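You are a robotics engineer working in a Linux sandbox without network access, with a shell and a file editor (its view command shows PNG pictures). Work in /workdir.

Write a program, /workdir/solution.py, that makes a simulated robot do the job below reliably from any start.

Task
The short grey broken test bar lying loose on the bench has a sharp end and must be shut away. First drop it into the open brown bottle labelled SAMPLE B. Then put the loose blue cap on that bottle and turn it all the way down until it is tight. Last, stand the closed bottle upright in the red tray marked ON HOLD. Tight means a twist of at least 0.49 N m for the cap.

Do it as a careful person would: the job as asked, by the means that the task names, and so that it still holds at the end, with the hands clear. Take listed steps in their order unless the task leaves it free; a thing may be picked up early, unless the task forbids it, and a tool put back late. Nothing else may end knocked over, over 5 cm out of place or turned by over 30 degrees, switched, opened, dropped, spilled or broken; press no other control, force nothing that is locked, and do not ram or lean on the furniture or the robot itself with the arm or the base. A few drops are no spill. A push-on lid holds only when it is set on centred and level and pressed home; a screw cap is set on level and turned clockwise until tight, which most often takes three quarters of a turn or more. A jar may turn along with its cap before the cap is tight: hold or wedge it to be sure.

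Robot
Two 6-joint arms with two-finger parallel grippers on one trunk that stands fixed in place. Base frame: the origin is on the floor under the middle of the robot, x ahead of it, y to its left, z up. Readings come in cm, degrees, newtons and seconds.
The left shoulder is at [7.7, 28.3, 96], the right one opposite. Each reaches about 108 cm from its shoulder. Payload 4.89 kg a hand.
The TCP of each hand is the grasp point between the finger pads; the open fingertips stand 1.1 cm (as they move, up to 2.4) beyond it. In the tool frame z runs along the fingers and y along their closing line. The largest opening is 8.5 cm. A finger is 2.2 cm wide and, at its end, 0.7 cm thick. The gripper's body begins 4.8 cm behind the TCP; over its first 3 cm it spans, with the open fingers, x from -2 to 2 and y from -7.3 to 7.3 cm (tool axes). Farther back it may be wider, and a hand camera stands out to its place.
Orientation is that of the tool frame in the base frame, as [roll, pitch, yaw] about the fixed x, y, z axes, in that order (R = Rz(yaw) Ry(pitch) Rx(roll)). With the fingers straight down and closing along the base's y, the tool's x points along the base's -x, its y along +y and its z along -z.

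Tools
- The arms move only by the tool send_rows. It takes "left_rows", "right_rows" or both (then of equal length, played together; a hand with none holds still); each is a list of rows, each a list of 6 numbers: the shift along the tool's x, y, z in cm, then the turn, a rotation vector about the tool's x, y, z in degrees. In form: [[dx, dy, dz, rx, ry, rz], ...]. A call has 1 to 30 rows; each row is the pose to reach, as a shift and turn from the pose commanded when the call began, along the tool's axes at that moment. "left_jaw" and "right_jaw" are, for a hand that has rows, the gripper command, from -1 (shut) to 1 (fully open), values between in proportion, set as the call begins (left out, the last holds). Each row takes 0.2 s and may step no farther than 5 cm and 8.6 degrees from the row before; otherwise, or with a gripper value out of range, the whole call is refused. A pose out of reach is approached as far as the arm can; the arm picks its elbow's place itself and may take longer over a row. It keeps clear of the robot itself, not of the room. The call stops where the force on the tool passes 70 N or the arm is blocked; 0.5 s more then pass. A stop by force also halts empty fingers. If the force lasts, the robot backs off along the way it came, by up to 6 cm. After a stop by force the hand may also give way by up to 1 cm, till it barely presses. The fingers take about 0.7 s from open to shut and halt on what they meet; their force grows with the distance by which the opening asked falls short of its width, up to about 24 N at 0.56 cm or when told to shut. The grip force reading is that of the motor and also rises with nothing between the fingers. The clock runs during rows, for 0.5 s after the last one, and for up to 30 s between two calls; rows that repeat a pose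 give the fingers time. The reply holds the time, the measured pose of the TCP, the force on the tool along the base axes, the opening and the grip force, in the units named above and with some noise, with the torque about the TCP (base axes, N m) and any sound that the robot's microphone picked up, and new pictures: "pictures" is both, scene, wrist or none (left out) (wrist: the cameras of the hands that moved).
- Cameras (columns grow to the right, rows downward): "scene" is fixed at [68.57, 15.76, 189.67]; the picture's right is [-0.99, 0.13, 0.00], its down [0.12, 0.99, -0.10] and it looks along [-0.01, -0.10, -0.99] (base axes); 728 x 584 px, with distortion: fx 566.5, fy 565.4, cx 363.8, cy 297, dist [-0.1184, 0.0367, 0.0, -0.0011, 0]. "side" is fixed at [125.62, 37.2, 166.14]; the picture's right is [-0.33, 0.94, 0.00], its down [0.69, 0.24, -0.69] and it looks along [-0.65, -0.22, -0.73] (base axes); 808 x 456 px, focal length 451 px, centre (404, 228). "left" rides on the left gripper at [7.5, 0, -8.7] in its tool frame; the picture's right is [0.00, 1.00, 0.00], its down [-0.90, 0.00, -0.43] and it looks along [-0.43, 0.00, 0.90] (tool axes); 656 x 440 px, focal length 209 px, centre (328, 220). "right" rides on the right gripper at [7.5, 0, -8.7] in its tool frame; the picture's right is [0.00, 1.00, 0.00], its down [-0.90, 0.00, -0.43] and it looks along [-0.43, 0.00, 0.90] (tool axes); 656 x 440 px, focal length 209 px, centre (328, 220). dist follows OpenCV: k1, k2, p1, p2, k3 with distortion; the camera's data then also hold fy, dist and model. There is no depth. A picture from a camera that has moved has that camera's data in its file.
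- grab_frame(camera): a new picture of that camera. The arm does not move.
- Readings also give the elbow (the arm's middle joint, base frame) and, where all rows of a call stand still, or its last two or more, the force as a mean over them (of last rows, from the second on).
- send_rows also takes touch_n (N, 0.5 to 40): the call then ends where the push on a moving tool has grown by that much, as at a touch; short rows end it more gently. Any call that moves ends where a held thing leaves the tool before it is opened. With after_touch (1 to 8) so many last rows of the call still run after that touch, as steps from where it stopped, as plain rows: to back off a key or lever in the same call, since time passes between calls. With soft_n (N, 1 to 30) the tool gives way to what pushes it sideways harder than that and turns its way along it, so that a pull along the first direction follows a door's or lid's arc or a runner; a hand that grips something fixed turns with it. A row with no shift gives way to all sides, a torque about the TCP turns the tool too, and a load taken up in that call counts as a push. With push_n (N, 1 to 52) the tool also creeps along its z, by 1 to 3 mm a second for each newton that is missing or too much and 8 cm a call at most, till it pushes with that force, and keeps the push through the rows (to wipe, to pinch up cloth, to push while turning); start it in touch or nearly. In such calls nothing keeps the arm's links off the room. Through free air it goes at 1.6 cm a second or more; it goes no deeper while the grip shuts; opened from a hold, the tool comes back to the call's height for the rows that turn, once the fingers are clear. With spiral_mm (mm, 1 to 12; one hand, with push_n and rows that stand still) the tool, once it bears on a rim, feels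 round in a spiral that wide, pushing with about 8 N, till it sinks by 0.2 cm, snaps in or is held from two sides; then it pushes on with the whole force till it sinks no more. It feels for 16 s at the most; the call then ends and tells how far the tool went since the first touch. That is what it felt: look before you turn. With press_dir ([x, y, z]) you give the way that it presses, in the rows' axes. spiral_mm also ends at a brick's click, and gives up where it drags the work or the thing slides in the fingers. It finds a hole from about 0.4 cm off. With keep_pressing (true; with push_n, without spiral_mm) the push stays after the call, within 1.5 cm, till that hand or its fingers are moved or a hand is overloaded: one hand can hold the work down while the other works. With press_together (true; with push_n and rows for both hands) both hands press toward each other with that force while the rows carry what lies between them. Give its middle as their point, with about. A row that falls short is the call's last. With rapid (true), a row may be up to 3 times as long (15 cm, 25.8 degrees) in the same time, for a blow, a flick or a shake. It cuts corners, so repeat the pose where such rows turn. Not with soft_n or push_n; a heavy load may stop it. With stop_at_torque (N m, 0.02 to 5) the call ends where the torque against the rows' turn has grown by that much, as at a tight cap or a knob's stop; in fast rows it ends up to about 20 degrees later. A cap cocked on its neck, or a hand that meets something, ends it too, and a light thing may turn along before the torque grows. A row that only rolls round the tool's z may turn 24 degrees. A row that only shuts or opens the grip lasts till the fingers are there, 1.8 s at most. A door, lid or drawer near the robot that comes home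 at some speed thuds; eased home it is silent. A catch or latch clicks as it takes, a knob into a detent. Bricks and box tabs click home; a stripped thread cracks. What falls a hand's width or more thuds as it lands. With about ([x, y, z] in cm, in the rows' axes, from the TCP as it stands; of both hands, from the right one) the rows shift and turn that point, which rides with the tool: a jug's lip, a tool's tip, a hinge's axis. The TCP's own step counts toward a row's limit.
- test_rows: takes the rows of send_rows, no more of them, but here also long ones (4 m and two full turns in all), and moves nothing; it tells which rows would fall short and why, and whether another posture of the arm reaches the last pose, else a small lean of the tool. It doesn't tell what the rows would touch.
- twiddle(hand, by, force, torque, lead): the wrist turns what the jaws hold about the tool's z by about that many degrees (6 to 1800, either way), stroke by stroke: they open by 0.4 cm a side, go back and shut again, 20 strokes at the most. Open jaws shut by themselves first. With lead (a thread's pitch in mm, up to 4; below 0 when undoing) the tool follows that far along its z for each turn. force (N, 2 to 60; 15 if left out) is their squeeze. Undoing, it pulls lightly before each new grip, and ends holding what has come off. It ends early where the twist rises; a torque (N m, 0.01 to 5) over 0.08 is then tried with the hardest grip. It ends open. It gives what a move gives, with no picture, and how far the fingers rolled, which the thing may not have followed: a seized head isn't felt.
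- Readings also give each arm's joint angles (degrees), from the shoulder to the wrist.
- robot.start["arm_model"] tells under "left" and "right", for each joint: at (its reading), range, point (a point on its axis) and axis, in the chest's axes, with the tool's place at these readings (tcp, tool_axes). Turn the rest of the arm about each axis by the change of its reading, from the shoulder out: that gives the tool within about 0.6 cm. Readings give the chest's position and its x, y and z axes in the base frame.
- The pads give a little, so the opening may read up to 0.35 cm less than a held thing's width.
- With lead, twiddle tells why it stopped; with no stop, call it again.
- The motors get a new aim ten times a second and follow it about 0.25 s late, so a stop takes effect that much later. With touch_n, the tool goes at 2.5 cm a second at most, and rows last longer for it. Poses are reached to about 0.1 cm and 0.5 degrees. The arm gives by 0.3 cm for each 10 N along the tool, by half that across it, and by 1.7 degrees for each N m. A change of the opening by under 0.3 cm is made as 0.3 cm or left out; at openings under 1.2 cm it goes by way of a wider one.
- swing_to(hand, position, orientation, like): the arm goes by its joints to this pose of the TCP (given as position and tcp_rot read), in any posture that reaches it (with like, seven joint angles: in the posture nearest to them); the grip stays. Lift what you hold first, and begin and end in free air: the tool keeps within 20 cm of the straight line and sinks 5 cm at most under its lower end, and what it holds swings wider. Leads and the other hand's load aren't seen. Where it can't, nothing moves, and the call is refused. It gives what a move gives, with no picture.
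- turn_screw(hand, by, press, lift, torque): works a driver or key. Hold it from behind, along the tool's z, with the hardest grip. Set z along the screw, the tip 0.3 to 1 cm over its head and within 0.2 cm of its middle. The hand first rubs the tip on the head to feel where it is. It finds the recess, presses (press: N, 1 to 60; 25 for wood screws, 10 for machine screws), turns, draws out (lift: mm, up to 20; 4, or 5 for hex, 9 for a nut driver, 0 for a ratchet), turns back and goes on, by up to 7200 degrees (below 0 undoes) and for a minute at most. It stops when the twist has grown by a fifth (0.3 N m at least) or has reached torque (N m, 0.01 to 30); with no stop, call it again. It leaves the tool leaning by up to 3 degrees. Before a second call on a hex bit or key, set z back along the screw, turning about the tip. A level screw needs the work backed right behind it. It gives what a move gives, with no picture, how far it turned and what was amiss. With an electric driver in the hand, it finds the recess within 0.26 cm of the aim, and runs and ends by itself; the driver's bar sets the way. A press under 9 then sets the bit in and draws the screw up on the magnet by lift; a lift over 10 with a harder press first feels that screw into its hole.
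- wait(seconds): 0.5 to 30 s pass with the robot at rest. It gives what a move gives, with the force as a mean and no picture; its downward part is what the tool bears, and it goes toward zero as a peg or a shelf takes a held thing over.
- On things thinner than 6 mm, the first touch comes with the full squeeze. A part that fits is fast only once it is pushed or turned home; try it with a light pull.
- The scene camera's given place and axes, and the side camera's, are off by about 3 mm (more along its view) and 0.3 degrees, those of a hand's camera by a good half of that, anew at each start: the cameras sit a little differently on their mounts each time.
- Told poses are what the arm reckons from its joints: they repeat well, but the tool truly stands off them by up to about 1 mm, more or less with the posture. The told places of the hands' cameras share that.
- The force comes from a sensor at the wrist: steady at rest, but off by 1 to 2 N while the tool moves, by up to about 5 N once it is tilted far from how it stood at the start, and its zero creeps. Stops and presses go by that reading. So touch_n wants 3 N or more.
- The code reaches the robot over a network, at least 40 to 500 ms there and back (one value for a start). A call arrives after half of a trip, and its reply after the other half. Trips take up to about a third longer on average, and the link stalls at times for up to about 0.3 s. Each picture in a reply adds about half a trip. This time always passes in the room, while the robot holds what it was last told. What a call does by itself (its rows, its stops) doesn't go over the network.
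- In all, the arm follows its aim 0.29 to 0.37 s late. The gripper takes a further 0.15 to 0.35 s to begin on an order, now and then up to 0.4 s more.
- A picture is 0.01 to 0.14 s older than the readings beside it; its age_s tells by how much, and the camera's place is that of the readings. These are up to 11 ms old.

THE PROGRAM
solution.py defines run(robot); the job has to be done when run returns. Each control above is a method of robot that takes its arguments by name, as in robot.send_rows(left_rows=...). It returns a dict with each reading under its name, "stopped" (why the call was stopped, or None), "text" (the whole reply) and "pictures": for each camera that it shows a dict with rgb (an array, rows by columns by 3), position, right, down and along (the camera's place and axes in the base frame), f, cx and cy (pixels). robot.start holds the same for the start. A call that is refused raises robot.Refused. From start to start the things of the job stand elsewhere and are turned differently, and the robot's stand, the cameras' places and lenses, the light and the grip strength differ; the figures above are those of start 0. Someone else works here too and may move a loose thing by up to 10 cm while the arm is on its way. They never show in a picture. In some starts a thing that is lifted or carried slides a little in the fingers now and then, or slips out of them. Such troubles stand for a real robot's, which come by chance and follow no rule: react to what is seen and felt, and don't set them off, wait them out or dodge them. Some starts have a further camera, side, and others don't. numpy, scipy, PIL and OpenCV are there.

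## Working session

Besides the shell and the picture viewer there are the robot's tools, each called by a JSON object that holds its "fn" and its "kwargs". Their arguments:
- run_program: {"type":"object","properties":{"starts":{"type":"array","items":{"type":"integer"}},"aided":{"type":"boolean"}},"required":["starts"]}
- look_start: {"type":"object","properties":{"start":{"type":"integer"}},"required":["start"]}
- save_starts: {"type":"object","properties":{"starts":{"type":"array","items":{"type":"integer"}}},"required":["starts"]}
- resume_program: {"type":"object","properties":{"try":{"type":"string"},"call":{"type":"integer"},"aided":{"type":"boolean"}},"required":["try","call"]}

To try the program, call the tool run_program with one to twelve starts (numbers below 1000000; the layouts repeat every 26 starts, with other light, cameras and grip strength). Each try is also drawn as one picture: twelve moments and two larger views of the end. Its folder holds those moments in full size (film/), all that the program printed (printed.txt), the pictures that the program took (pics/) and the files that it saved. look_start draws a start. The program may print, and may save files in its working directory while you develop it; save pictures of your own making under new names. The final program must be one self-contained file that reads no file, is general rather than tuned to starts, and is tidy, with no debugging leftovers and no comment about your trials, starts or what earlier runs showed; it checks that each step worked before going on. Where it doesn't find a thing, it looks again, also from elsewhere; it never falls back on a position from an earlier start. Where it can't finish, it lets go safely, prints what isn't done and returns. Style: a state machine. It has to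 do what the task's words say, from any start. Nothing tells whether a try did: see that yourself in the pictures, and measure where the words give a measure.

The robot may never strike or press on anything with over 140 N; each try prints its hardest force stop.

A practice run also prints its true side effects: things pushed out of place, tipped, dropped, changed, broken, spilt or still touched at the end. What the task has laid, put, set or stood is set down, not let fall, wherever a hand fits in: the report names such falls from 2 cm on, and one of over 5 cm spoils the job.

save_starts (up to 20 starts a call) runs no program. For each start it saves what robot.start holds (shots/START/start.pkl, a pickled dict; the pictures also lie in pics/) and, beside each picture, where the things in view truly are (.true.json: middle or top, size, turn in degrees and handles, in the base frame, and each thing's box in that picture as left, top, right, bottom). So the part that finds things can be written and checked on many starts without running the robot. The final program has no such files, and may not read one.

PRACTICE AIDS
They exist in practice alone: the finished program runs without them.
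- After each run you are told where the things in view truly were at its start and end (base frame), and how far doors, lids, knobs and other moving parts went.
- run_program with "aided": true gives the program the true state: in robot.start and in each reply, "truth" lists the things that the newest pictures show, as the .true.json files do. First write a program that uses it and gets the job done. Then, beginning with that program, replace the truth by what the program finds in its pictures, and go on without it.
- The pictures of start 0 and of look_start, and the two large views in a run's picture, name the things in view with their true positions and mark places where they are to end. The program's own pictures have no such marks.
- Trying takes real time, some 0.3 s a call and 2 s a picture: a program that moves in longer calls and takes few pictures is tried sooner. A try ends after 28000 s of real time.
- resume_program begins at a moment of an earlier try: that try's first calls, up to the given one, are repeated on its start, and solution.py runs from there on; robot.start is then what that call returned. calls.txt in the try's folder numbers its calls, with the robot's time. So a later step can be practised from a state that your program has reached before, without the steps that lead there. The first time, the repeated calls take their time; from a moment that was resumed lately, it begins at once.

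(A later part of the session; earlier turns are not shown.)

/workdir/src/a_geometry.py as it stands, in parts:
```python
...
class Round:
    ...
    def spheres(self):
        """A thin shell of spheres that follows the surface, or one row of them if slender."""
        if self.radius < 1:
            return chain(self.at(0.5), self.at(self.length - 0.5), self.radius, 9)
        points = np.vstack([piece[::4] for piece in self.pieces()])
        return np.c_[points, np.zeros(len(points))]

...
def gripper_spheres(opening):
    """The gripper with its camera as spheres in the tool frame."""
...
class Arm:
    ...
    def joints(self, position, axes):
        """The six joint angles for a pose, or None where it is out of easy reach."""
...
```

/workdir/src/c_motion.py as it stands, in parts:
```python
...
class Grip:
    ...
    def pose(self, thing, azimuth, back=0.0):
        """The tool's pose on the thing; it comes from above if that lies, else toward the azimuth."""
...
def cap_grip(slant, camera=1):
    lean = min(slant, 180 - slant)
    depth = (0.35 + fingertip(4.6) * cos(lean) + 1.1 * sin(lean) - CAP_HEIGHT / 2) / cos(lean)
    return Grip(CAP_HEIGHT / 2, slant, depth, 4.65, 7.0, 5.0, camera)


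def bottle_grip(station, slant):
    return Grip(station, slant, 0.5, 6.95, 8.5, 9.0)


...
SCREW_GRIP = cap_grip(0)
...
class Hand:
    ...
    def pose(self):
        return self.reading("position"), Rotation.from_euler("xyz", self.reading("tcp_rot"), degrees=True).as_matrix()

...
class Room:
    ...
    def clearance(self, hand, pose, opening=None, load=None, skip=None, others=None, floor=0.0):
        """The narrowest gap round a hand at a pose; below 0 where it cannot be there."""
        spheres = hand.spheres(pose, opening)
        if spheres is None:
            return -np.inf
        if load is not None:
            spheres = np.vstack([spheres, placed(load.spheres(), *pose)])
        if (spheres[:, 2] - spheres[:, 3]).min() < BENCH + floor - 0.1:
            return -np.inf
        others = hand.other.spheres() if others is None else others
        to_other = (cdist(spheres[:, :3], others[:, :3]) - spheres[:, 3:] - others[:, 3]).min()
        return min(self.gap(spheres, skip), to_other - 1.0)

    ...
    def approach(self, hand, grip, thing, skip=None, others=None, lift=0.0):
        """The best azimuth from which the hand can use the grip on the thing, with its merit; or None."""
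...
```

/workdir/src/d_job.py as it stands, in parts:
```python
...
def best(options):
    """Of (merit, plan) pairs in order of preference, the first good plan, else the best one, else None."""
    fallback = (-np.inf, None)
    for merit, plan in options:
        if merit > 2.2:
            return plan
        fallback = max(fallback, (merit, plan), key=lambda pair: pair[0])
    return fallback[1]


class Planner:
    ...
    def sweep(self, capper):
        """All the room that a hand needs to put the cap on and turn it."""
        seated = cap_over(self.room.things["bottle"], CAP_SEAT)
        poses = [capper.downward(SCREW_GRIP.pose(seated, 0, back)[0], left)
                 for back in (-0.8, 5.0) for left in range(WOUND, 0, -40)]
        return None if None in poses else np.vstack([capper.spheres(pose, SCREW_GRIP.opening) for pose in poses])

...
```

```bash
            return self.make_room([("bottle", lambda: True)])
        if not self.bar_in:
            self.plan = self.planner.bar_taking()
            if self.plan:
                return State.TAKE_BAR
            return self.make_room([("bottle", lambda: self.planner.bar_taking() and self.planner.capping()),
                                   ("bottle", self.planner.bar_taking), ("bar", lambda: True)])
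        if "cap" in self.things and not self.things["cap"].upright:
            return self.make_room([("cap", lambda: True), ("bottle", lambda: True)])
        self.plan = self.planner.capping()
        if self.plan:
            return State.INSPECT_BOTTLE
        return self.make_room([("bottle", self.planner.capping), ("cap", self.planner.capping), ("bottle", lambda: True)])

    def make_room(self, remedies):
        """Plan the first of the remedies that can be done: to bring a thing to a place that suits."""
        grips = {"bottle": BOTTLE_GRIPS + HOLD_GRIPS, "cap": CAP_GRIPS, "bar": BAR_GRIPS}
        for kind, suits in remedies:
            if kind in self.things:
                places = itertools.islice(self.planner.better_places(kind, suits), 4)
                self.plan = self.planner.transfer(self.things[kind], grips[kind], places, 4.5)
                if self.plan:
                    return State.REARRANGE
        raise Setback("no hand can get at the things as they lie")

    # -- handling

    def take(self, taking, kind, known=None):
        """Come at a thing, look at it from near by and close the fingers on it."""
        hand, grip, azimuth = taking
        self.room.travel(hand, grip.pose(self.things[kind], azimuth, grip.stand_off), grip.opening)
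        thing = self.sight(hand, kind)
        if known and apart(thing.middle, known.middle) < 1.0:
            thing = self.things[kind] = known
        hand.move(grip.pose(thing, azimuth, grip.stand_off - 1.5))
        goal = grip.pose(thing, azimuth)
        if hand.feel(goal):
            if np.linalg.norm(hand.pose[0] - goal[0]) > 0.6:
                hand.draw_back(3.0)
                raise Setback(f"the fingers met something on the way to the {kind}")
            hand.draw_back(0.2)
        hand.close_on(grip)
        position, axes = hand.pose
        self.things[kind] = thing.moved(axes[:, 1] * ((position - thing.at(grip.station)) @ axes[:, 1]), np.eye(3))

    def lift(self, hand, kind):
        hand.load = self.things.pop(kind).seen_from(*hand.pose)
        self.check_load(hand)
        hand.go(line(hand.pose, shifted(hand.pose, UP), 1.0))

    def hover(self, hand, target, height):
        """Bring the load over its place; return the pose in which it would stand there."""
        put = self.room.approach(hand, hand.grip, target, lift=height)
        if put is None:
            raise Setback(f"the {target.kind} cannot be brought to its place")
        pose = placing(hand.load, target, hand.grip.pose(target, put[1])[1])
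        self.room.travel(hand, shifted(pose, UP * height))
        return pose

    def set_down(self, hand, pose):
        """Lower the load till it is borne, and let go."""
        if not hand.feel(shifted(pose, -1.5 * UP)):
            raise Setback(f"nothing bears the {hand.load.kind}")
        if hand.pose[0][2] > pose[0][2] + 2.0:
            raise Setback(f"the {hand.load.kind} met something on the way down")
        self.things[hand.load.kind] = hand.load.moved(*hand.pose)
        hand.let_go()

    def rearrange(self):
        taking, target = self.plan
        self.take(taking, target.kind)
        self.lift(taking.hand, target.kind)
        self.set_down(taking.hand, self.hover(taking.hand, target, 2.0))
        return State.SURVEY

    def put_down(self):
        hand = self.plan.hand
        thing = hand.load.moved(*hand.pose)
        for lying in (thing.kind == "bar", thing.kind != "bar"):
            for target in self.planner.bench_places(thing, thing.middle, lying):
                if self.room.approach(hand, hand.grip, target, lift=2.0):
                    self.set_down(hand, self.hover(hand, target, 2.0))
                    return State.SURVEY
        raise Setback(f"there is no place to put the {thing.kind} down")

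    # -- the bar

    def take_bar(self):
        self.take(self.plan, "bar")
        self.lift(self.plan.hand, "bar")
        return State.DROP_BAR

    def drop_bar(self):
        hand, grip, _ = self.plan
        axes = grip.pose(bar_over(self.things["bottle"], 0), self.planner.insertion(hand, grip)[1])[1]

        def pose(depth):
            return placing(hand.load, bar_over(self.things["bottle"], depth), axes)

        self.room.travel(hand, shifted(pose(-2.0), -6.0 * axes[:, 2] * [1, 1, 0]))
        self.sight(hand, "bottle")
        self.check_load(hand)
        hand.move(pose(-1.5))
        self.rig.view(hand.name)
        if hand.feel(pose(BAR_DEPTH), 3.5):
            depth = BAR_DEPTH + pose(BAR_DEPTH)[0][2] - hand.pose[0][2]
            if depth < 4.5:
                hand.move(shifted(hand.pose, UP * (depth + 2.0)))
                raise Setback("the bar met the bottle")
        self.sight(hand, "bottle")
        hand.let_go()
        self.bar_in = True
        return State.SURVEY

    # -- the cap

    def inspect_bottle(self):
        """Look at the bottle from above with the hand turned both ways, which cancels its camera's error."""
        hand = self.plan[1].hand
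        hand.camera_error = np.zeros(3)
        over = self.things["bottle"].at(MOUTH + 5.5)
        places = []
        for roll_left in (WOUND - 225, WOUND - 45):
            pose = hand.downward(over, roll_left)
            if places:
                hand.go([hand.downward(over, left) for left in np.linspace(roll_left - 180, roll_left, 30)])
            else:
                self.room.travel(hand, pose, 8.5)
            places.append(self.sight(hand, "bottle").base)
        if apart(*places) > 1.5:
            raise Setback("the two looks at the bottle disagree")
        middle = (places[0] + places[1]) / 2
        hand.camera_error = hand.pose[1].T @ (places[1] - middle)
        self.things["bottle"] = Round(self.things["bottle"].profile, middle, UP)
        return State.HOLD_BOTTLE

    def hold_bottle(self):
        holding, taking = self.plan
        self.room.travel(taking.hand, shifted(taking.hand.pose, 6 * UP)) if False else None
        self.take(holding, "bottle", known=self.things["bottle"])
        return State.TIGHTEN if self.cap_on else State.TAKE_CAP

    def take_cap(self):
        self.take(self.plan[1], "cap")
        self.lift(self.plan[1].hand, "cap")
        return State.SET_CAP

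    def set_cap(self):
        hand, bottle = self.plan[1].hand, self.things["bottle"]
        axes = hand.downward(bottle.at(MOUTH + 3), WOUND)[1]

        def pose(height):
            return placing(hand.load, cap_over(bottle, height), axes)

        def rim_height():
            return hand.load.moved(*hand.pose).base[2] - bottle.base[2]

        self.room.travel(hand, pose(MOUTH + 2.0))
        self.check_load(hand)
        for offset in [np.zeros(3)] + [0.6 * heading(a) for a in range(0, 360, 60)]:
            hand.move(shifted(pose(MOUTH + 0.8), offset))
            touched = hand.feel(shifted(pose(CAP_SEAT - 0.8), offset), 5.0)
            print("  set: touched", touched, round(rim_height(), 2))
            if touched and rim_height() > CAP_SEAT + 0.6:
                hand.send([np.zeros(6)] * 3, push_n=8, spiral_mm=8)
                print("  spiral", round(rim_height(), 2), hand.pose[0] - pose(0)[0])
            if touched and abs(rim_height() - CAP_SEAT) < 0.6:
                hand.load, self.cap_on = None, True
                self.things["bottle"] = Round(CAPPED, bottle.base, UP)
                return State.TIGHTEN
            hand.move(shifted(hand.pose, UP * (MOUTH + 0.8 - rim_height())))
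        raise Setback("the cap does not go over the neck")

    def tighten(self):
        hand = self.plan[1].hand
        self.rig.call("wait", seconds=0.5)
        zero = hand.reading("moment")[2]
        turned = firm = twist = 0.0
        while twist < 0.75 and firm < 40:
            if turned > 1100:
                raise Setback("the cap does not get tight")
            step = 24.0 if twist < 0.15 else 8.0
            if hand.roll_left < step + 3:
                place = hand.pose[0]
                grip, hand.grip = hand.grip, None
                hand.set_fingers(grip.width + 1.2)
                back = WOUND - hand.roll_left
                hand.send([[0, 0, 0, 0, 0, -angle] for angle in np.linspace(0, back, 17)[1:]])
                hand.move((place, hand.pose[1]))
                hand.close_on(grip)
            hand.send([[0, 0, 0, 0, 0, step * k / 4] for k in range(1, 5)], push_n=8, stop_at_torque=0.6)
            twist = hand.reading("moment")[2] - zero
            turned += step
            firm += step * (twist > 0.55)
            print("  turn", turned, round(twist, 2), hand.pose[0], hand.reading("contact_force"), hand.opening)
        self.tight = True
        hand.let_go()
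        hand.other.let_go()
        return State.SURVEY

    # -- the tray

    def take_bottle(self):
        self.plan = self.plan[0]
        self.take(self.plan, "bottle")
        self.lift(self.plan.hand, "bottle")
        return State.STORE_BOTTLE

    def store_bottle(self):
        hand = self.plan.hand
        for target in self.planner.tray_places():
            if self.room.approach(hand, hand.grip, target, lift=4.2):
                pose = self.hover(hand, target, 4.2)
                self.rig.view(hand.name)
                self.rig.view("scene")
                self.set_down(hand, pose)
                return State.SURVEY
        return State.PUT_DOWN

    # -- when something went wrong

    def recover(self):
        for hand in sorted(self.rig.hands, key=lambda hand: -hand.pose[0][2]):
            if hand.grip and not hand.load:
                hand.let_go()
        return State.SURVEY

    def give_up(self):
        print("Not done.")
        return State.DONE


def run(robot):
    Job(robot).run()
EOF
python3 - <<'EOF'
s=open('/workdir/src/d_job.py').read()
s=s.replace("""        self.room.travel(taking.hand, shifted(taking.hand.pose, 6 * UP)) if False else None
""","""        self.room.travel(taking.hand, taking.hand.rest)
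""")
open('/workdir/src/d_job.py','w').write(s)
s=open('/workdir/src/a_geometry.py').read()
s=s.replace("import enum\n","import collections\nimport enum\n")
open('/workdir/src/a_geometry.py','w').write(s)
EOF
cat > dev/tail.py <<'EOF'


# ================= development logging (never in the final program)
import pickle, sys, traceback
np.set_printoptions(precision=2, suppress=True, linewidth=200)
NAMES = {'pulled bar half': 'bar', 'lab bottle': 'bottle', 'cap': 'cap', 'red hold tray': 'tray'}
LOG = []
class Dev(Job):
    def __init__(self, robot):
        super().__init__(robot)
        self.true = {}
        call = self.rig.call
        def logged(control, **a):
            rep = call(control, **a)
            fr = sys._getframe(1); names = []
            while fr and len(names) < 8:
                names.append(fr.f_code.co_name); fr = fr.f_back
            for t in rep.get('truth') or []:
                if t['name'] in NAMES: self.true[NAMES[t['name']]] = t
            LOG.append(dict(n=len(LOG), control=control, who=names, args={k: v for k, v in a.items() if 'rows' not in k}, readings={k: v for k, v in self.rig.readings.items() if k not in ('pictures', 'arm_model', 'truth')},
                            pictures={k: {**v, 'rgb': cv2.imencode('.png', v['rgb'])[1]} for k, v in (rep.get('pictures') or {}).items()}, truth=rep.get('truth'),
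                            things={k: (t.profile, t.base, t.axis) for k, t in self.things.items()}, loads={h.name: (h.load.profile, h.load.base, h.load.axis) for h in self.rig.hands if h.load},
                            tray=self.room.tray and (*self.room.tray.middle[:2], self.room.tray.azimuth)))
            extra = [l for l in rep['text'].split('\n') if l and not l.startswith(('left', 'right', 'chest', 'clock'))] if control != 'grab_frame' else []
            extra = [l for l in extra if 'changed by as much' not in l]
            if extra: print('   @', len(LOG), self.rig.readings['clock'], [l[:110] for l in extra])
            return rep
        self.rig.call = logged
    def err(self, kind, thing):
        t = self.true.get(kind)
        return None if t is None else thing.middle - np.array(t['centre'])
    def sight(self, hand, kind):
        old = self.things[kind]
        try:
            thing = super().sight(hand, kind)
        except Setback:
            print('   sight FAILED', len(LOG), hand.name, kind, 'old err', self.err(kind, old)); raise
        print('   sight', len(LOG), hand.name, kind, 'err', self.err(kind, thing), 'was', self.err(kind, old))
        return thing
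    def survey(self):
        state = super().survey()
        print('   t', self.rig.readings['clock'], 'n', len(LOG), {k: (t.middle.round(1).tolist(), t.axis.round(1).tolist()) for k, t in self.things.items()}, 'tray', self.room.tray.middle[:2])
        return state
    def choose(self):
        state = super().choose()
        def d(p):
            if isinstance(p, Taking): return (p.hand.name, p.grip.slant, p.grip.station, p.azimuth and round(p.azimuth))
            if isinstance(p, Round): return p.middle.round(1).tolist()
            return [d(x) for x in p] if p else None
        print('   plan', d(self.plan))
        return state
    def note_load(self, hand, seen):
        t = self.true.get(hand.load.kind)
        print('   load', len(LOG), hand.load.kind, 'belief err', self.err(hand.load.kind, hand.load.moved(*hand.pose)), 'tilt', t and t['tilt'],
              'seen-belief', seen and (seen.middle - hand.load.middle, round(float(np.degrees(np.cross(hand.load.axis, seen.axis)[1])), 1)))
def run(robot):
    try:
        Dev(robot).run()
    finally:
        pickle.dump(LOG, open('log.pkl', 'wb'))
EOF
cat > build.sh <<'EOF'
#!/bin/bash
cd /workdir
cat src/a_geometry.py src/b_vision.py src/c_motion.py src/d_job.py > solution.py
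for f in "$@"; do cat dev/$f.py >> solution.py; done
python3 -m pyflakes solution.py 2>/dev/null; python3 -c "import ast;ast.parse(open('solution.py').read())"
EOF
chmod +x build.sh; ./build.sh
cat > dev/t_plan.py <<'EOF'
import sys; sys.path.insert(0,'.')
import pickle, time
exec(''.join(open(f'src/{f}.py').read() for f in ('a_geometry','b_vision','c_motion','d_job')))
from dev.stats import truth
np.set_printoptions(precision=1, suppress=True)
def d(p):
    if isinstance(p, Taking): return (p.hand.name, p.grip.slant, p.grip.station, p.azimuth and round(p.azimuth))
    if isinstance(p, Round): return p.middle.round(1).tolist()
    return [d(x) for x in p] if p else None
class Fake:
    class Refused(Exception): pass
    def __init__(s,st): s.start=st
    def grab_frame(s,camera): return {'pictures':{camera:s.start['pictures'][camera]}}
def job(s):
    J=Job(Fake(pickle.load(open(f'shots/{s}/start.pkl','rb'))))
    J.room.travel=lambda *a:None
    J.survey()
    for h in J.rig.hands:
        J.rig.readings[h.name+'_position']=h.rest[0]; J.rig.readings[h.name+'_tcp_rot']=[180,0,180]; J.rig.readings[h.name+'_joint angles']=np.insert(h.arm.joints(*h.rest),2,0)
    return J
if __name__=='__main__':
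  for s in range(int(sys.argv[1]),int(sys.argv[2])):
    J=job(s); out=f"{s} bot {J.things['bottle'].base[:2]} bar {J.things['bar'].middle[:2]} tray {J.room.tray.middle[:2]}"; t0=time.time()
    for _ in range(8):
        try: st=J.choose()
        except Setback as e: out+=' FAIL '+str(e); break
        out+=f' | {st.name[:9]} {d(J.plan)}'.replace("'",'')
        if st is State.REARRANGE: J.things[J.plan[1].kind]=J.plan[1]
        elif st is State.TAKE_BAR: J.bar_in=True; del J.things['bar']
        elif st is State.INSPECT_BOTTLE: J.tight=J.cap_on=True; del J.things['cap']; J.things['bottle']=Round(CAPPED,J.things['bottle'].base,UP)
        else: break
    print(out,f'{time.time()-t0:.1f}s')
EOF
python3 dev/t_plan.py 0 26
```

```text
0 bot [68.1 13.7] bar [74.8 22.4] tray [93.  14.4] | TAKE_BAR (left, 105, 1.8, -16) | REARRANGE [(left, 55, 7.0, -25), [67.0, -15.0, 86.8]] | REARRANGE [(right, 55, 7.0, 24), [67.0, -15.0, 86.8]] | REARRANGE [(right, 55, 7.0, 24), [67.0, -15.0, 86.8]] | REARRANGE [(right, 55, 7.0, 24), [67.0, -15.0, 86.8]] | REARRANGE [(right, 55, 7.0, 24), [67.0, -15.0, 86.8]] | REARRANGE [(right, 55, 7.0, 24), [67.0, -15.0, 86.8]] | REARRANGE [(right, 55, 7.0, 24), [67.0, -15.0, 86.8]] 19.7s
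1 bot [67.2 25.7] bar [75.5 21.6] tray [104.7  13.6] | REARRANGE [(left, 55, 7.0, -15), [70.0, 6.0, 86.8]] | TAKE_BAR (left, 105, 1.8, -16) | REARRANGE [(left, 55, 7.0, -29), [70.0, 6.0, 86.8]] | REARRANGE [(left, 55, 7.0, -29), [70.0, 6.0, 86.8]] | REARRANGE [(left, 55, 7.0, -29), [70.0, 6.0, 86.8]] | REARRANGE [(left, 55, 7.0, -29), [70.0, 6.0, 86.8]] | REARRANGE [(left, 55, 7.0, -29), [70.0, 6.0, 86.8]] | REARRANGE [(left, 55, 7.0, -29), [70.0, 6.0, 86.8]] 19.4s
2 bot [68.8 13.4] bar [75.5 16.7] tray [92.4  7.4] | TAKE_BAR (left, 105, 1.8, -20) | REARRANGE [(left, 55, 7.0, -25), [70.0, 3.0, 86.8]] | REARRANGE [(left, 55, 7.0, -31), [70.0, 3.0, 86.8]] | REARRANGE [(left, 55, 7.0, -31), [70.0, 3.0, 86.8]] | REARRANGE [(left, 55, 7.0, -31), [70.0, 3.0, 86.8]] | REARRANGE [(left, 55, 7.0, -31), [70.0, 3.0, 86.8]] | REARRANGE [(left, 55, 7.0, -31), [70.0, 3.0, 86.8]] | REARRANGE [(left, 55, 7.0, -31), [70.0, 3.0, 86.8]] 20.9s
3 bot [79.4  7.7] bar [75.3 21.8] tray [99.4 12.4] | TAKE_BAR (left, 105, 1.8, -16) | REARRANGE [(left, 55, 7.0, -25), [70.0, 9.0, 86.8]] | REARRANGE [(left, 55, 7.0, -27), [70.0, 9.0, 86.8]] | REARRANGE [(left, 55, 7.0, -27), [70.0, 9.0, 86.8]] | REARRANGE [(left, 55, 7.0, -27), [70.0, 9.0, 86.8]] | REARRANGE [(left, 55, 7.0, -27), [70.0, 9.0, 86.8]] | REARRANGE [(left, 55, 7.0, -27), [70.0, 9.0, 86.8]] | REARRANGE [(left, 55, 7.0, -27), [70.0, 9.0, 86.8]] 20.1s
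4 bot [64.5  5.9] bar [75.3 17. ] tray [95.6 10.6] | TAKE_BAR (left, 105, 1.8, -20) | REARRANGE [(left, 55, 7.0, -32), [73.0, 3.0, 86.8]] | REARRANGE [(left, 55, 7.0, -30), [73.0, 3.0, 86.8]] | REARRANGE [(left, 55, 7.0, -30), [73.0, 3.0, 86.8]] | REARRANGE [(left, 55, 7.0, -30), [73.0, 3.0, 86.8]] | REARRANGE [(left, 55, 7.0, -30), [73.0, 3.0, 86.8]] | REARRANGE [(left, 55, 7.0, -30), [73.0, 3.0, 86.8]] | REARRANGE [(left, 55, 7.0, -30), [73.0, 3.0, 86.8]] 20.9s
5 bot [88.5 -4. ] bar [75.4 21.7] tray [101.7  16.3] | TAKE_BAR (left, 105, 1.8, -16) | REARRANGE [(right, 55, 7.0, 40), [70.0, 6.0, 86.8]] | REARRANGE [(left, 55, 7.0, -29), [70.0, 6.0, 86.8]] | REARRANGE [(left, 55, 7.0, -29), [70.0, 6.0, 86.8]] | REARRANGE [(left, 55, 7.0, -29), [70.0, 6.0, 86.8]] | REARRANGE [(left, 55, 7.0, -29), [70.0, 6.0, 86.8]] | REARRANGE [(left, 55, 7.0, -29), [70.0, 6.0, 86.8]] | REARRANGE [(left, 55, 7.0, -29), [70.0, 6.0, 86.8]] 21.3s
6 bot [74.6  3.7] bar [75.  22.2] tray [102.4  18. ] | TAKE_BAR (left, 105, 1.8, -16) | REARRANGE [(left, 55, 7.0, -29), [73.0, 12.0, 86.8]] | REARRANGE [(left, 55, 7.0, -24), [73.0, 12.0, 86.8]] | REARRANGE [(left, 55, 7.0, -24), [73.0, 12.0, 86.8]] | REARRANGE [(left, 55, 7.0, -24), [73.0, 12.0, 86.8]] | REARRANGE [(left, 55, 7.0, -24), [73.0, 12.0, 86.8]] | REARRANGE [(left, 55, 7.0, -24), [73.0, 12.0, 86.8]] | REARRANGE [(left, 55, 7.0, -24), [73.0, 12.0, 86.8]] 22.0s
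7 bot [71.9  1.8] bar [74.2 12.4] tray [101.7   4.9] | TAKE_BAR (left, 105, 1.8, -23) | REARRANGE [(left, 55, 7.0, -31), [79.0, 0.0, 86.8]] | REARRANGE [(left, 55, 7.0, -30), [79.0, 0.0, 86.8]] | REARRANGE [(left, 55, 7.0, -30), [79.0, 0.0, 86.8]] | REARRANGE [(left, 55, 7.0, -30), [79.0, 0.0, 86.8]] | REARRANGE [(left, 55, 7.0, -30), [79.0, 0.0, 86.8]] | REARRANGE [(left, 55, 7.0, -30), [79.0, 0.0, 86.8]] | REARRANGE [(left, 55, 7.0, -30), [79.0, 0.0, 86.8]] 20.4s
8 bot [64.  -6.3] bar [74.7 17.1] tray [91.5  6.2] | TAKE_BAR (left, 105, 1.8, -20) | REARRANGE [(right, 55, 7.0, 32), [70.0, 3.0, 86.8]] | REARRANGE [(left, 55, 7.0, -31), [70.0, 3.0, 86.8]] | REARRANGE [(left, 55, 7.0, -31), [70.0, 3.0, 86.8]] | REARRANGE [(left, 55, 7.0, -31), [70.0, 3.0, 86.8]] | REARRANGE [(left, 55, 7.0, -31), [70.0, 3.0, 86.8]] | REARRANGE [(left, 55, 7.0, -31), [70.0, 3.0, 86.8]] | REARRANGE [(left, 55, 7.0, -31), [70.0, 3.0, 86.8]] 22.2s
9 bot [70.9  8.5] bar [74.9 22.9] tray [98.8 13.1] | TAKE_BAR (left, 105, 1.8, -16) | REARRANGE [(left, 55, 7.0, -27), [79.0, 15.0, 86.8]] | REARRANGE [(left, 55, 7.0, -20), [79.0, 15.0, 86.8]] | REARRANGE [(left, 55, 7.0, -20), [79.0, 15.0, 86.8]] | REARRANGE [(left, 55, 7.0, -20), [79.0, 15.0, 86.8]] | REARRANGE [(left, 55, 7.0, -20), [79.0, 15.0, 86.8]] | REARRANGE [(left, 55, 7.0, -20), [79.0, 15.0, 86.8]] | REARRANGE [(left, 55, 7.0, -20), [79.0, 15.0, 86.8]] 14.6s
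10 bot [66.8  0.8] bar [75.  21.9] tray [90.8 11.9] | TAKE_BAR (left, 105, 1.8, -16) | REARRANGE [(left, 55, 7.0, -34), [70.0, 9.0, 86.8]] | REARRANGE [(left, 55, 7.0, -27), [70.0, 9.0, 86.8]] | REARRANGE [(left, 55, 7.0, -27), [70.0, 9.0, 86.8]] | REARRANGE [(left, 55, 7.0, -27), [70.0, 9.0, 86.8]] | REARRANGE [(left, 55, 7.0, -27), [70.0, 9.0, 86.8]] | REARRANGE [(left, 55, 7.0, -27), [70.0, 9.0, 86.8]] | REARRANGE [(left, 55, 7.0, -27), [70.0, 9.0, 86.8]] 22.0s
11 bot [72.2 -9.8] bar [80.6 17.3] tray [100.    9.8] | TAKE_BAR (left, 105, 1.8, -18) | REARRANGE [(right, 55, 7.0, 26), [76.0, 3.0, 86.8]] | REARRANGE [(left, 55, 7.0, -29), [76.0, 3.0, 86.8]] | REARRANGE [(left, 55, 7.0, -29), [76.0, 3.0, 86.8]] | REARRANGE [(left, 55, 7.0, -29), [76.0, 3.0, 86.8]] | REARRANGE [(left, 55, 7.0, -29), [76.0, 3.0, 86.8]] | REARRANGE [(left, 55, 7.0, -29), [76.0, 3.0, 86.8]] | REARRANGE [(left, 55, 7.0, -29), [76.0, 3.0, 86.8]] 13.1s
12 bot [85.3 -1.8] bar [75.4 21.7] tray [90.9 17.7] | TAKE_BAR (left, 105, 1.8, -16) | REARRANGE [(right, 55, 7.0, 42), [70.0, 6.0, 86.8]] | REARRANGE [(left, 55, 7.0, -29), [70.0, 6.0, 86.8]] | REARRANGE [(left, 55, 7.0, -29), [70.0, 6.0, 86.8]] | REARRANGE [(left, 55, 7.0, -29), [70.0, 6.0, 86.8]] | REARRANGE [(left, 55, 7.0, -29), [70.0, 6.0, 86.8]] | REARRANGE [(left, 55, 7.0, -29), [70.0, 6.0, 86.8]] | REARRANGE [(left, 55, 7.0, -29), [70.0, 6.0, 86.8]] 19.0s
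13 bot [ 65.8 -10.6] bar [74.9 16.6] tray [90.7  9.7] | TAKE_BAR (left, 105, 1.8, -20) | REARRANGE [(right, 55, 7.0, 28), [70.0, 3.0, 86.8]] | REARRANGE [(left, 55, 7.0, -31), [70.0, 3.0, 86.8]] | REARRANGE [(left, 55, 7.0, -31), [70.0, 3.0, 86.8]] | REARRANGE [(left, 55, 7.0, -31), [70.0, 3.0, 86.8]] | REARRANGE [(left, 55, 7.0, -31), [70.0, 3.0, 86.8]] | REARRANGE [(left, 55, 7.0, -31), [70.0, 3.0, 86.8]] | REARRANGE [(left, 55, 7.0, -31), [70.0, 3.0, 86.8]] 20.2s
14 bot [ 85.6 -17.8] bar [75.  11.5] tray [104.3   1.7] | TAKE_BAR (left, 105, 1.8, -24) | REARRANGE [(right, 55, 7.0, 17), [73.0, 0.0, 86.8]] | REARRANGE [(right, 55, 7.0, 32), [73.0, 0.0, 86.8]] | REARRANGE [(right, 55, 7.0, 32), [73.0, 0.0, 86.8]] | REARRANGE [(right, 55, 7.0, 32), [73.0, 0.0, 86.8]] | REARRANGE [(right, 55, 7.0, 32), [73.0, 0.0, 86.8]] | REARRANGE [(right, 55, 7.0, 32), [73.0, 0.0, 86.8]] | REARRANGE [(right, 55, 7.0, 32), [73.0, 0.0, 86.8]] 20.1s
15 bot [ 67.8 -16.8] bar [75.3 17.3] tray [100.5   6.5] | TAKE_BAR (left, 105, 1.8, -20) | REARRANGE [(right, 55, 7.0, 22), [73.0, 3.0, 86.8]] | REARRANGE [(left, 55, 7.0, -30), [73.0, 3.0, 86.8]] | REARRANGE [(left, 55, 7.0, -30), [73.0, 3.0, 86.8]] | REARRANGE [(left, 55, 7.0, -30), [73.0, 3.0, 86.8]] | REARRANGE [(left, 55, 7.0, -30), [73.0, 3.0, 86.8]] | REARRANGE [(left, 55, 7.0, -30), [73.0, 3.0, 86.8]] | REARRANGE [(left, 55, 7.0, -30), [73.0, 3.0, 86.8]] 23.1s
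16 bot [ 84.9 -18. ] bar [80.2 16.9] tray [97.2 11. ] | TAKE_BAR (left, 105, 1.8, -19) | REARRANGE [(right, 55, 7.0, 17), [76.0, 3.0, 86.8]] | REARRANGE [(left, 55, 7.0, -29), [76.0, 3.0, 86.8]] | REARRANGE [(left, 55, 7.0, -29), [76.0, 3.0, 86.8]] | REARRANGE [(left, 55, 7.0, -29), [76.0, 3.0, 86.8]] | REARRANGE [(left, 55, 7.0, -29), [76.0, 3.0, 86.8]] | REARRANGE [(left, 55, 7.0, -29), [76.0, 3.0, 86.8]] | REARRANGE [(left, 55, 7.0, -29), [76.0, 3.0, 86.8]] 14.5s
17 bot [68.2 -1.4] bar [74.6 22.4] tray [104.8  14.6] | TAKE_BAR (left, 105, 1.8, -16) | REARRANGE [(right, 55, 7.0, 33), [73.0, 9.0, 86.8]] | REARRANGE [(left, 55, 7.0, -26), [73.0, 9.0, 86.8]] | REARRANGE [(left, 55, 7.0, -26), [73.0, 9.0, 86.8]] | REARRANGE [(left, 55, 7.0, -26), [73.0, 9.0, 86.8]] | REARRANGE [(left, 55, 7.0, -26), [73.0, 9.0, 86.8]] | REARRANGE [(left, 55, 7.0, -26), [73.0, 9.0, 86.8]] | REARRANGE [(left, 55, 7.0, -26), [73.0, 9.0, 86.8]] 23.7s
18 bot [64.7 -7.3] bar [75.3 16.4] tray [92.3 11.9] | TAKE_BAR (left, 105, 1.8, -20) | REARRANGE [(right, 55, 7.0, 31), [73.0, 3.0, 86.8]] | REARRANGE [(left, 55, 7.0, -30), [73.0, 3.0, 86.8]] | REARRANGE [(left, 55, 7.0, -30), [73.0, 3.0, 86.8]] | REARRANGE [(left, 55, 7.0, -30), [73.0, 3.0, 86.8]] | REARRANGE [(left, 55, 7.0, -30), [73.0, 3.0, 86.8]] | REARRANGE [(left, 55, 7.0, -30), [73.0, 3.0, 86.8]] | REARRANGE [(left, 55, 7.0, -30), [73.0, 3.0, 86.8]] 22.7s
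19 bot [ 86.3 -20.8] bar [75.2 11.9] tray [103.8   5.8] | TAKE_BAR (left, 105, 1.8, -24) | REARRANGE [(right, 55, 7.0, 15), [73.0, 0.0, 86.8]] | REARRANGE [(right, 55, 7.0, 32), [73.0, 0.0, 86.8]] | REARRANGE [(right, 55, 7.0, 32), [73.0, 0.0, 86.8]] | REARRANGE [(right, 55, 7.0, 32), [73.0, 0.0, 86.8]] | REARRANGE [(right, 55, 7.0, 32), [73.0, 0.0, 86.8]] | REARRANGE [(right, 55, 7.0, 32), [73.0, 0.0, 86.8]] | REARRANGE [(right, 55, 7.0, 32), [73.0, 0.0, 86.8]] 22.1s
20 bot [ 77.1 -17.4] bar [74.4 17.1] tray [99.5 11.1] | TAKE_BAR (left, 105, 1.8, -20) | REARRANGE [(right, 55, 7.0, 19), [73.0, 3.0, 86.8]] | REARRANGE [(left, 55, 7.0, -30), [73.0, 3.0, 86.8]] | REARRANGE [(left, 55, 7.0, -30), [73.0, 3.0, 86.8]] | REARRANGE [(left, 55, 7.0, -30), [73.0, 3.0, 86.8]] | REARRANGE [(left, 55, 7.0, -30), [73.0, 3.0, 86.8]] | REARRANGE [(left, 55, 7.0, -30), [73.0, 3.0, 86.8]] | REARRANGE [(left, 55, 7.0, -30), [73.0, 3.0, 86.8]] 21.8s
21 bot [72.2  9.6] bar [79.8 21.7] tray [100.4  12.2] | TAKE_BAR (left, 105, 1.8, -15) | REARRANGE [(left, 55, 7.0, -26), [73.0, -18.0, 86.8]] | REARRANGE [(right, 55, 7.0, 20), [73.0, -18.0, 86.8]] | REARRANGE [(right, 55, 7.0, 20), [73.0, -18.0, 86.8]] | REARRANGE [(right, 55, 7.0, 20), [73.0, -18.0, 86.8]] | REARRANGE [(right, 55, 7.0, 20), [73.0, -18.0, 86.8]] | REARRANGE [(right, 55, 7.0, 20), [73.0, -18.0, 86.8]] | REARRANGE [(right, 55, 7.0, 20), [73.0, -18.0, 86.8]] 16.6s
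22 bot [ 91.2 -17.3] bar [80.  11.1] tray [94.9 -1.6] | TAKE_BAR (left, 105, 1.8, -23) | REARRANGE [(right, 55, 7.0, 16), [73.0, 0.0, 86.8]] | REARRANGE [(left, 55, 7.0, -32), [73.0, 0.0, 86.8]] | REARRANGE [(left, 55, 7.0, -32), [73.0, 0.0, 86.8]] | REARRANGE [(left, 55, 7.0, -32), [73.0, 0.0, 86.8]] | REARRANGE [(left, 55, 7.0, -32), [73.0, 0.0, 86.8]] | REARRANGE [(left, 55, 7.0, -32), [73.0, 0.0, 86.8]] | REARRANGE [(left, 55, 7.0, -32), [73.0, 0.0, 86.8]] 15.5s
23 bot [ 73.3 -13. ] bar [76.  21.6] tray [94.  17.8] | TAKE_BAR (left, 105, 1.8, -16) | REARRANGE [(right, 55, 7.0, 23), [70.0, 6.0, 86.8]] | REARRANGE [(left, 55, 7.0, -29), [70.0, 6.0, 86.8]] | REARRANGE [(left, 55, 7.0, -29), [70.0, 6.0, 86.8]] | REARRANGE [(left, 55, 7.0, -29), [70.0, 6.0, 86.8]] | REARRANGE [(left, 55, 7.0, -29), [70.0, 6.0, 86.8]] | REARRANGE [(left, 55, 7.0, -29), [70.0, 6.0, 86.8]] | REARRANGE [(left, 55, 7.0, -29), [70.0, 6.0, 86.8]] 20.9s
24 bot [77.3  9.8] bar [80.5 21.9] tray [100.3  13.6] | TAKE_BAR (left, 105, 1.8, -15) | REARRANGE [(left, 55, 7.0, -24), [76.0, -18.0, 86.8]] | REARRANGE [(right, 55, 7.0, 19), [76.0, -18.0, 86.8]] | REARRANGE [(right, 55, 7.0, 19), [76.0, -18.0, 86.8]] | REARRANGE [(right, 55, 7.0, 19), [76.0, -18.0, 86.8]] | REARRANGE [(right, 55, 7.0, 19), [76.0, -18.0, 86.8]] | REARRANGE [(right, 55, 7.0, 19), [76.0, -18.0, 86.8]] | REARRANGE [(right, 55, 7.0, 19), [76.0, -18.0, 86.8]] 13.9s
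25 bot [69.2 18.5] bar [75.3 11.1] tray [96.4  5.3] | REARRANGE [(left, 55, 7.0, -20), [73.0, 30.0, 86.8]] | TAKE_BAR (left, 105, 1.8, -24) | REARRANGE [(left, 55, 7.0, -10), [73.0, 0.0, 86.8]] | REARRANGE [(left, 55, 7.0, -32), [73.0, 0.0, 86.8]] | REARRANGE [(left, 55, 7.0, -32), [73.0, 0.0, 86.8]] | REARRANGE [(left, 55, 7.0, -32), [73.0, 0.0, 86.8]] | REARRANGE [(left, 55, 7.0, -32), [73.0, 0.0, 86.8]] | REARRANGE [(left, 55, 7.0, -32), [73.0, 0.0, 86.8]] 13.4s
```

```bash
cd /workdir; cat > /tmp/t.py <<'EOF'
import sys; sys.argv=['x']; sys.path.insert(0,'.')
from dev.t_plan import *
J=job(0); P=J.planner; R=J.room; r=J.rig.right; l=J.rig.left
del J.things['bar']
need=P.sweep(r); print(None if need is None else need.shape, R.approach(r,SCREW_GRIP,J.things['cap'],lift=15))
b=J.things['bottle']
for st,sl in [(5.6,65),(5,65),(4.6,65),(5,60),(4,60),(3.6,60),(3,55),(7,65),(6,70),(5.6,68)]:
    g=bottle_grip(st,sl); pose=g.pose(b,-25); sp=l.spheres(pose,8.5)
    if sp is None: print(st,sl,None); continue
    D=cdist(sp[:,:3],need[:,:3])-sp[:,3:]-need[:,3]; i,j=np.unravel_index(D.argmin(),D.shape)
    n=len(gripper_spheres(8.5))
    print(st,sl,'min',D.min().round(2),sp[i]-[*b.base,0],need[j]-[*b.base,0],'low grip',(sp[:n,2]-sp[:n,3]).min()-80,'low arm',(sp[n:,2]-sp[n:,3]).min()-80, l.arm.joints(*pose))
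EOF
python3 /tmp/t.py
```

```text
(2052, 4) (3.0, 174.4107556970967)
5.6 65 min 1.11 [-6.2  3.7 13.9  1.4] [-3.6  2.  13.6  0.6] low grip 0.8205831495452571 low arm 1.0574821866495938 [  7.3  46.5 120.8 231.2  74.   -7.7]
5 65 min 1.11 [-6.2  3.7 13.3  1.4] [-3.6  2.  13.6  0.6] low grip 0.2205831495452628 low arm 0.4574821866496137 [  7.3  47.4 120.5 231.9  74.   -7.7]
4.6 65 min 1.14 [-6.2  3.7 12.9  1.4] [-3.5  2.  12.6  0.6] low grip -0.17941685045474287 low arm 0.057482186649593814 [  7.3  48.  120.4 232.3  74.   -7.7]
5 60 min 0.37 [-5.5  3.3 13.9  1.4] [-3.6  2.  13.6  0.6] low grip 1.3534954995352706 low arm 2.878345351499732 [  7.7  43.9 120.9 223.7  75.1  -8.9]
4 60 min 0.4 [-5.5  3.3 12.9  1.4] [-3.5  2.  12.6  0.6] low grip 0.3534954995352706 low arm 1.878345351499732 [  7.7  45.4 120.6 224.9  75.1  -8.9]
3.6 60 min 0.39 [-5.5  3.3 12.5  1.4] [-3.5  2.  12.6  0.6] low grip -0.04650450046473509 low arm 1.4783453514997262 [  7.7  46.1 120.5 225.4  75.1  -8.9]
3 55 min -0.4 [-4.8  3.  12.4  1.4] [-3.4  2.2 12.6  0.6] low grip 0.4996998033420397 low arm 3.2796532789105157 [  8.1  43.7 120.2 217.7  76.2  -9.9]
7 65 min -0.03 [-6.2  3.7 15.3  1.4] [-5.1  2.8 17.1  0.8] low grip 2.220583149545263 low arm 2.4574821866495995 [  7.3  44.3 121.2 229.5  74.   -7.7]
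6 70 min 1.72 [-6.8  4.  13.6  1.4] [-5.1  2.8 17.1  0.8] low grip 0.10958490042666824 low arm -0.9619682969291858 [  7.   49.4 120.1 238.6  73.1  -6.3]
5.6 68 min 1.52 [-6.6  3.8 13.5  1.4] [-3.6  2.  13.6  0.6] low grip 0.15080887193362003 low arm -0.3957254528377234 [  7.1  48.6 120.3 235.9  73.4  -6.9]
```

```bash
cd /workdir; sed -i 's/return min(self.gap(spheres, skip), to_other - 1.0)/return min(self.gap(spheres, skip), to_other + 0.5)/; s/depth, 4.65, 7.0, 5.0, camera/depth, 4.65, 6.4, 5.0, camera/; s/^HOLD_GRIPS = .*/HOLD_GRIPS = [bottle_grip(5.6, 65), bottle_grip(5.2, 62)]/' src/c_motion.py; sed -i 's/if merit > 2.2:/if merit > 1.7:/; s/for back in (-0.8, 5.0)/for back in (-0.5, 5.0)/' src/d_job.py; python3 dev/t_plan.py 0 26 | cut -c1-330
```

```text
0 bot [68.1 13.7] bar [74.8 22.4] tray [93.  14.4] | TAKE_BAR (left, 105, 1.8, -16) | INSPECT_B [(left, 65, 5.6, -25), (right, 0, 1.3, 174)] | TAKE_BOTT [(left, 55, 7.0, -25), [93.0, 14.4, 87.4]] 0.1s
1 bot [67.2 25.7] bar [75.5 21.6] tray [104.7  13.6] | REARRANGE [(left, 55, 7.0, -15), [70.0, 6.0, 86.8]] | TAKE_BAR (left, 105, 1.8, -16) | INSPECT_B [(left, 65, 5.6, -29), (right, 0, 1.3, 173)] | TAKE_BOTT [(left, 55, 7.0, -29), [104.7, 13.6, 87.4]] 0.2s
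2 bot [68.8 13.4] bar [75.5 16.7] tray [92.4  7.4] | TAKE_BAR (left, 105, 1.8, -20) | INSPECT_B [(left, 65, 5.6, -25), (right, 0, 1.3, 170)] | TAKE_BOTT [(left, 55, 7.0, -25), [92.4, 7.4, 87.4]] 0.1s
3 bot [79.4  7.7] bar [75.3 21.8] tray [99.4 12.4] | TAKE_BAR (left, 105, 1.8, -16) | INSPECT_B [(right, 65, 5.6, 4), (left, 0, 1.3, 132)] | TAKE_BOTT [(left, 55, 7.0, -25), [99.4, 12.4, 87.4]] 0.1s
4 bot [64.5  5.9] bar [75.3 17. ] tray [95.6 10.6] | TAKE_BAR (left, 105, 1.8, -20) | INSPECT_B [(left, 65, 5.6, -32), (right, 0, 1.3, 170)] | TAKE_BOTT [(left, 55, 7.0, -32), [95.6, 10.6, 87.4]] 0.1s
5 bot [88.5 -4. ] bar [75.4 21.7] tray [101.7  16.3] | TAKE_BAR (left, 105, 1.8, -16) | REARRANGE [(right, 55, 7.0, 40), [70.0, 6.0, 86.8]] | INSPECT_B [(left, 65, 5.6, -29), (right, 0, 1.3, 174)] | TAKE_BOTT [(left, 55, 7.0, -29), [101.7, 16.3, 87.4]] 0.2s
6 bot [74.6  3.7] bar [75.  22.2] tray [102.4  18. ] | TAKE_BAR (left, 105, 1.8, -16) | INSPECT_B [(left, 65, 5.6, -29), (right, 0, 1.3, 144)] | TAKE_BOTT [(left, 55, 7.0, -29), [102.4, 18.0, 87.4]] 0.2s
7 bot [71.9  1.8] bar [74.2 12.4] tray [101.7   4.9] | TAKE_BAR (left, 105, 1.8, -23) | INSPECT_B [(left, 65, 5.6, -31), (right, 0, 1.3, 167)] | TAKE_BOTT [(left, 55, 7.0, -31), [101.7, 4.9, 87.4]] 0.1s
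8 bot [64.  -6.3] bar [74.7 17.1] tray [91.5  6.2] | TAKE_BAR (left, 105, 1.8, -20) | INSPECT_B [(left, 65, 5.6, -40), (right, 0, 1.3, 171)] | TAKE_BOTT [(right, 55, 7.0, 32), [91.5, 6.2, 87.4]] 0.1s
9 bot [70.9  8.5] bar [74.9 22.9] tray [98.8 13.1] | TAKE_BAR (left, 105, 1.8, -16) | INSPECT_B [(left, 65, 5.6, -27), (right, 0, 1.3, 174)] | TAKE_BOTT [(left, 55, 7.0, -27), [98.8, 13.1, 87.4]] 0.1s
10 bot [66.8  0.8] bar [75.  21.9] tray [90.8 11.9] | TAKE_BAR (left, 105, 1.8, -16) | INSPECT_B [(left, 65, 5.6, -34), (right, 0, 1.3, 174)] | TAKE_BOTT [(left, 55, 7.0, -34), [90.8, 11.9, 87.4]] 0.1s
11 bot [72.2 -9.8] bar [80.6 17.3] tray [100.    9.8] | TAKE_BAR (left, 105, 1.8, -18) | INSPECT_B [(left, 65, 5.6, -38), (right, 0, 1.3, 140)] | TAKE_BOTT [(right, 55, 7.0, 26), [100.0, 9.8, 87.4]] 0.1s
12 bot [85.3 -1.8] bar [75.4 21.7] tray [90.9 17.7] | TAKE_BAR (left, 105, 1.8, -16) | REARRANGE [(right, 55, 7.0, 42), [70.0, 6.0, 86.8]] | INSPECT_B [(left, 65, 5.6, -29), (right, 0, 1.3, 174)] | TAKE_BOTT [(left, 55, 7.0, -29), [90.9, 17.7, 87.4]] 0.3s
13 bot [ 65.8 -10.6] bar [74.9 16.6] tray [90.7  9.7] | TAKE_BAR (left, 105, 1.8, -20) | INSPECT_B [(left, 65, 5.6, -41), (right, 0, 1.3, 140)] | TAKE_BOTT [(right, 55, 7.0, 28), [90.7, 9.7, 87.4]] 0.1s
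14 bot [ 85.6 -17.8] bar [75.  11.5] tray [104.3   1.7] | TAKE_BAR (left, 105, 1.8, -24) | REARRANGE [(right, 55, 7.0, 17), [73.0, 0.0, 86.8]] | INSPECT_B [(left, 65, 5.6, -32), (right, 0, 1.3, 166)] | TAKE_BOTT [(right, 55, 7.0, 32), [104.3, 1.7, 87.4]] 0.3s
15 bot [ 67.8 -16.8] bar [75.3 17.3] tray [100.5   6.5] | TAKE_BAR (left, 105, 1.8, -20) | INSPECT_B [(left, 65, 5.6, -44), (right, 0, 1.3, 171)] | TAKE_BOTT [(right, 55, 7.0, 22), [100.5, 6.5, 87.4]] 0.1s
16 bot [ 84.9 -18. ] bar [80.2 16.9] tray [97.2 11. ] | TAKE_BAR (left, 105, 1.8, -19) | REARRANGE [(right, 55, 7.0, 17), [76.0, 3.0, 86.8]] | INSPECT_B [(left, 65, 5.6, -29), (right, 0, 1.3, 169)] | TAKE_BOTT [(left, 55, 7.0, -29), [97.2, 11.0, 87.4]] 0.3s
17 bot [68.2 -1.4] bar [74.6 22.4] tray [104.8  14.6] | TAKE_BAR (left, 105, 1.8, -16) | INSPECT_B [(right, 65, 5.6, 18), (left, 0, 1.3, 132)] | TAKE_BOTT [(left, 55, 7.0, -35), [104.8, 14.6, 87.4]] 0.3s
18 bot [64.7 -7.3] bar [75.3 16.4] tray [92.3 11.9] | TAKE_BAR (left, 105, 1.8, -20) | INSPECT_B [(left, 65, 5.6, -40), (right, 0, 1.3, 170)] | TAKE_BOTT [(right, 55, 7.0, 31), [92.3, 11.9, 87.4]] 0.1s
19 bot [ 86.3 -20.8] bar [75.2 11.9] tray [103.8   5.8] | TAKE_BAR (left, 105, 1.8, -24) | REARRANGE [(right, 55, 7.0, 15), [73.0, 0.0, 86.8]] | INSPECT_B [(left, 65, 5.6, -32), (right, 0, 1.3, 167)] | TAKE_BOTT [(left, 55, 7.0, -32), [103.8, 5.8, 87.4]] 0.3s
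20 bot [ 77.1 -17.4] bar [74.4 17.1] tray [99.5 11.1] | TAKE_BAR (left, 105, 1.8, -20) | REARRANGE [(right, 55, 7.0, 19), [73.0, 3.0, 86.8]] | INSPECT_B [(left, 65, 5.6, -30), (right, 0, 1.3, 171)] | TAKE_BOTT [(left, 55, 7.0, -30), [99.5, 11.1, 87.4]] 0.3s
21 bot [72.2  9.6] bar [79.8 21.7] tray [100.4  12.2] | TAKE_BAR (left, 105, 1.8, -15) | INSPECT_B [(left, 65, 5.6, -26), (right, 0, 1.3, 173)] | TAKE_BOTT [(left, 55, 7.0, -26), [100.4, 12.2, 87.4]] 0.1s
22 bot [ 91.2 -17.3] bar [80.  11.1] tray [94.9 -1.6] | TAKE_BAR (left, 105, 1.8, -23) | REARRANGE [(right, 55, 7.0, 16), [73.0, 0.0, 86.8]] | INSPECT_B [(left, 65, 5.6, -32), (right, 0, 1.3, 165)] | TAKE_BOTT [(left, 55, 7.0, -32), [94.9, -1.6, 87.4]] 0.3s
23 bot [ 73.3 -13. ] bar [76.  21.6] tray [94.  17.8] | TAKE_BAR (left, 105, 1.8, -16) | INSPECT_B [(right, 65, 5.6, 38), (left, 0, 1.3, 101)] | TAKE_BOTT [(right, 55, 7.0, 23), [94.0, 17.8, 87.4]] 0.2s
24 bot [77.3  9.8] bar [80.5 21.9] tray [100.3  13.6] | TAKE_BAR (left, 105, 1.8, -15) | REARRANGE [(left, 55, 7.0, -24), [76.0, -18.0, 86.8]] | INSPECT_B [(left, 65, 5.6, -41), (right, 0, 1.3, 173)] | TAKE_BOTT [(left, 55, 7.0, -41), [100.3, 13.6, 87.4]] 0.2s
25 bot [69.2 18.5] bar [75.3 11.1] tray [96.4  5.3] | REARRANGE [(left, 55, 7.0, -20), [73.0, 30.0, 86.8]] | TAKE_BAR (left, 105, 1.8, -24) | REARRANGE [(left, 55, 7.0, -10), [73.0, 0.0, 86.8]] | INSPECT_B [(left, 65, 5.6, -32), (right, 0, 1.3, 166)] | TAKE_BOTT [(left, 55, 7.0, -32), [96.4, 5.3, 87.4]] 0.8s
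```

```bash
cd /workdir; sed -i 's/            print("  turn", turned/            if twist > 0.15 or turned % 120 == 0: print("  turn", turned/' src/d_job.py; ./build.sh tail
```

```text
(no output)
```

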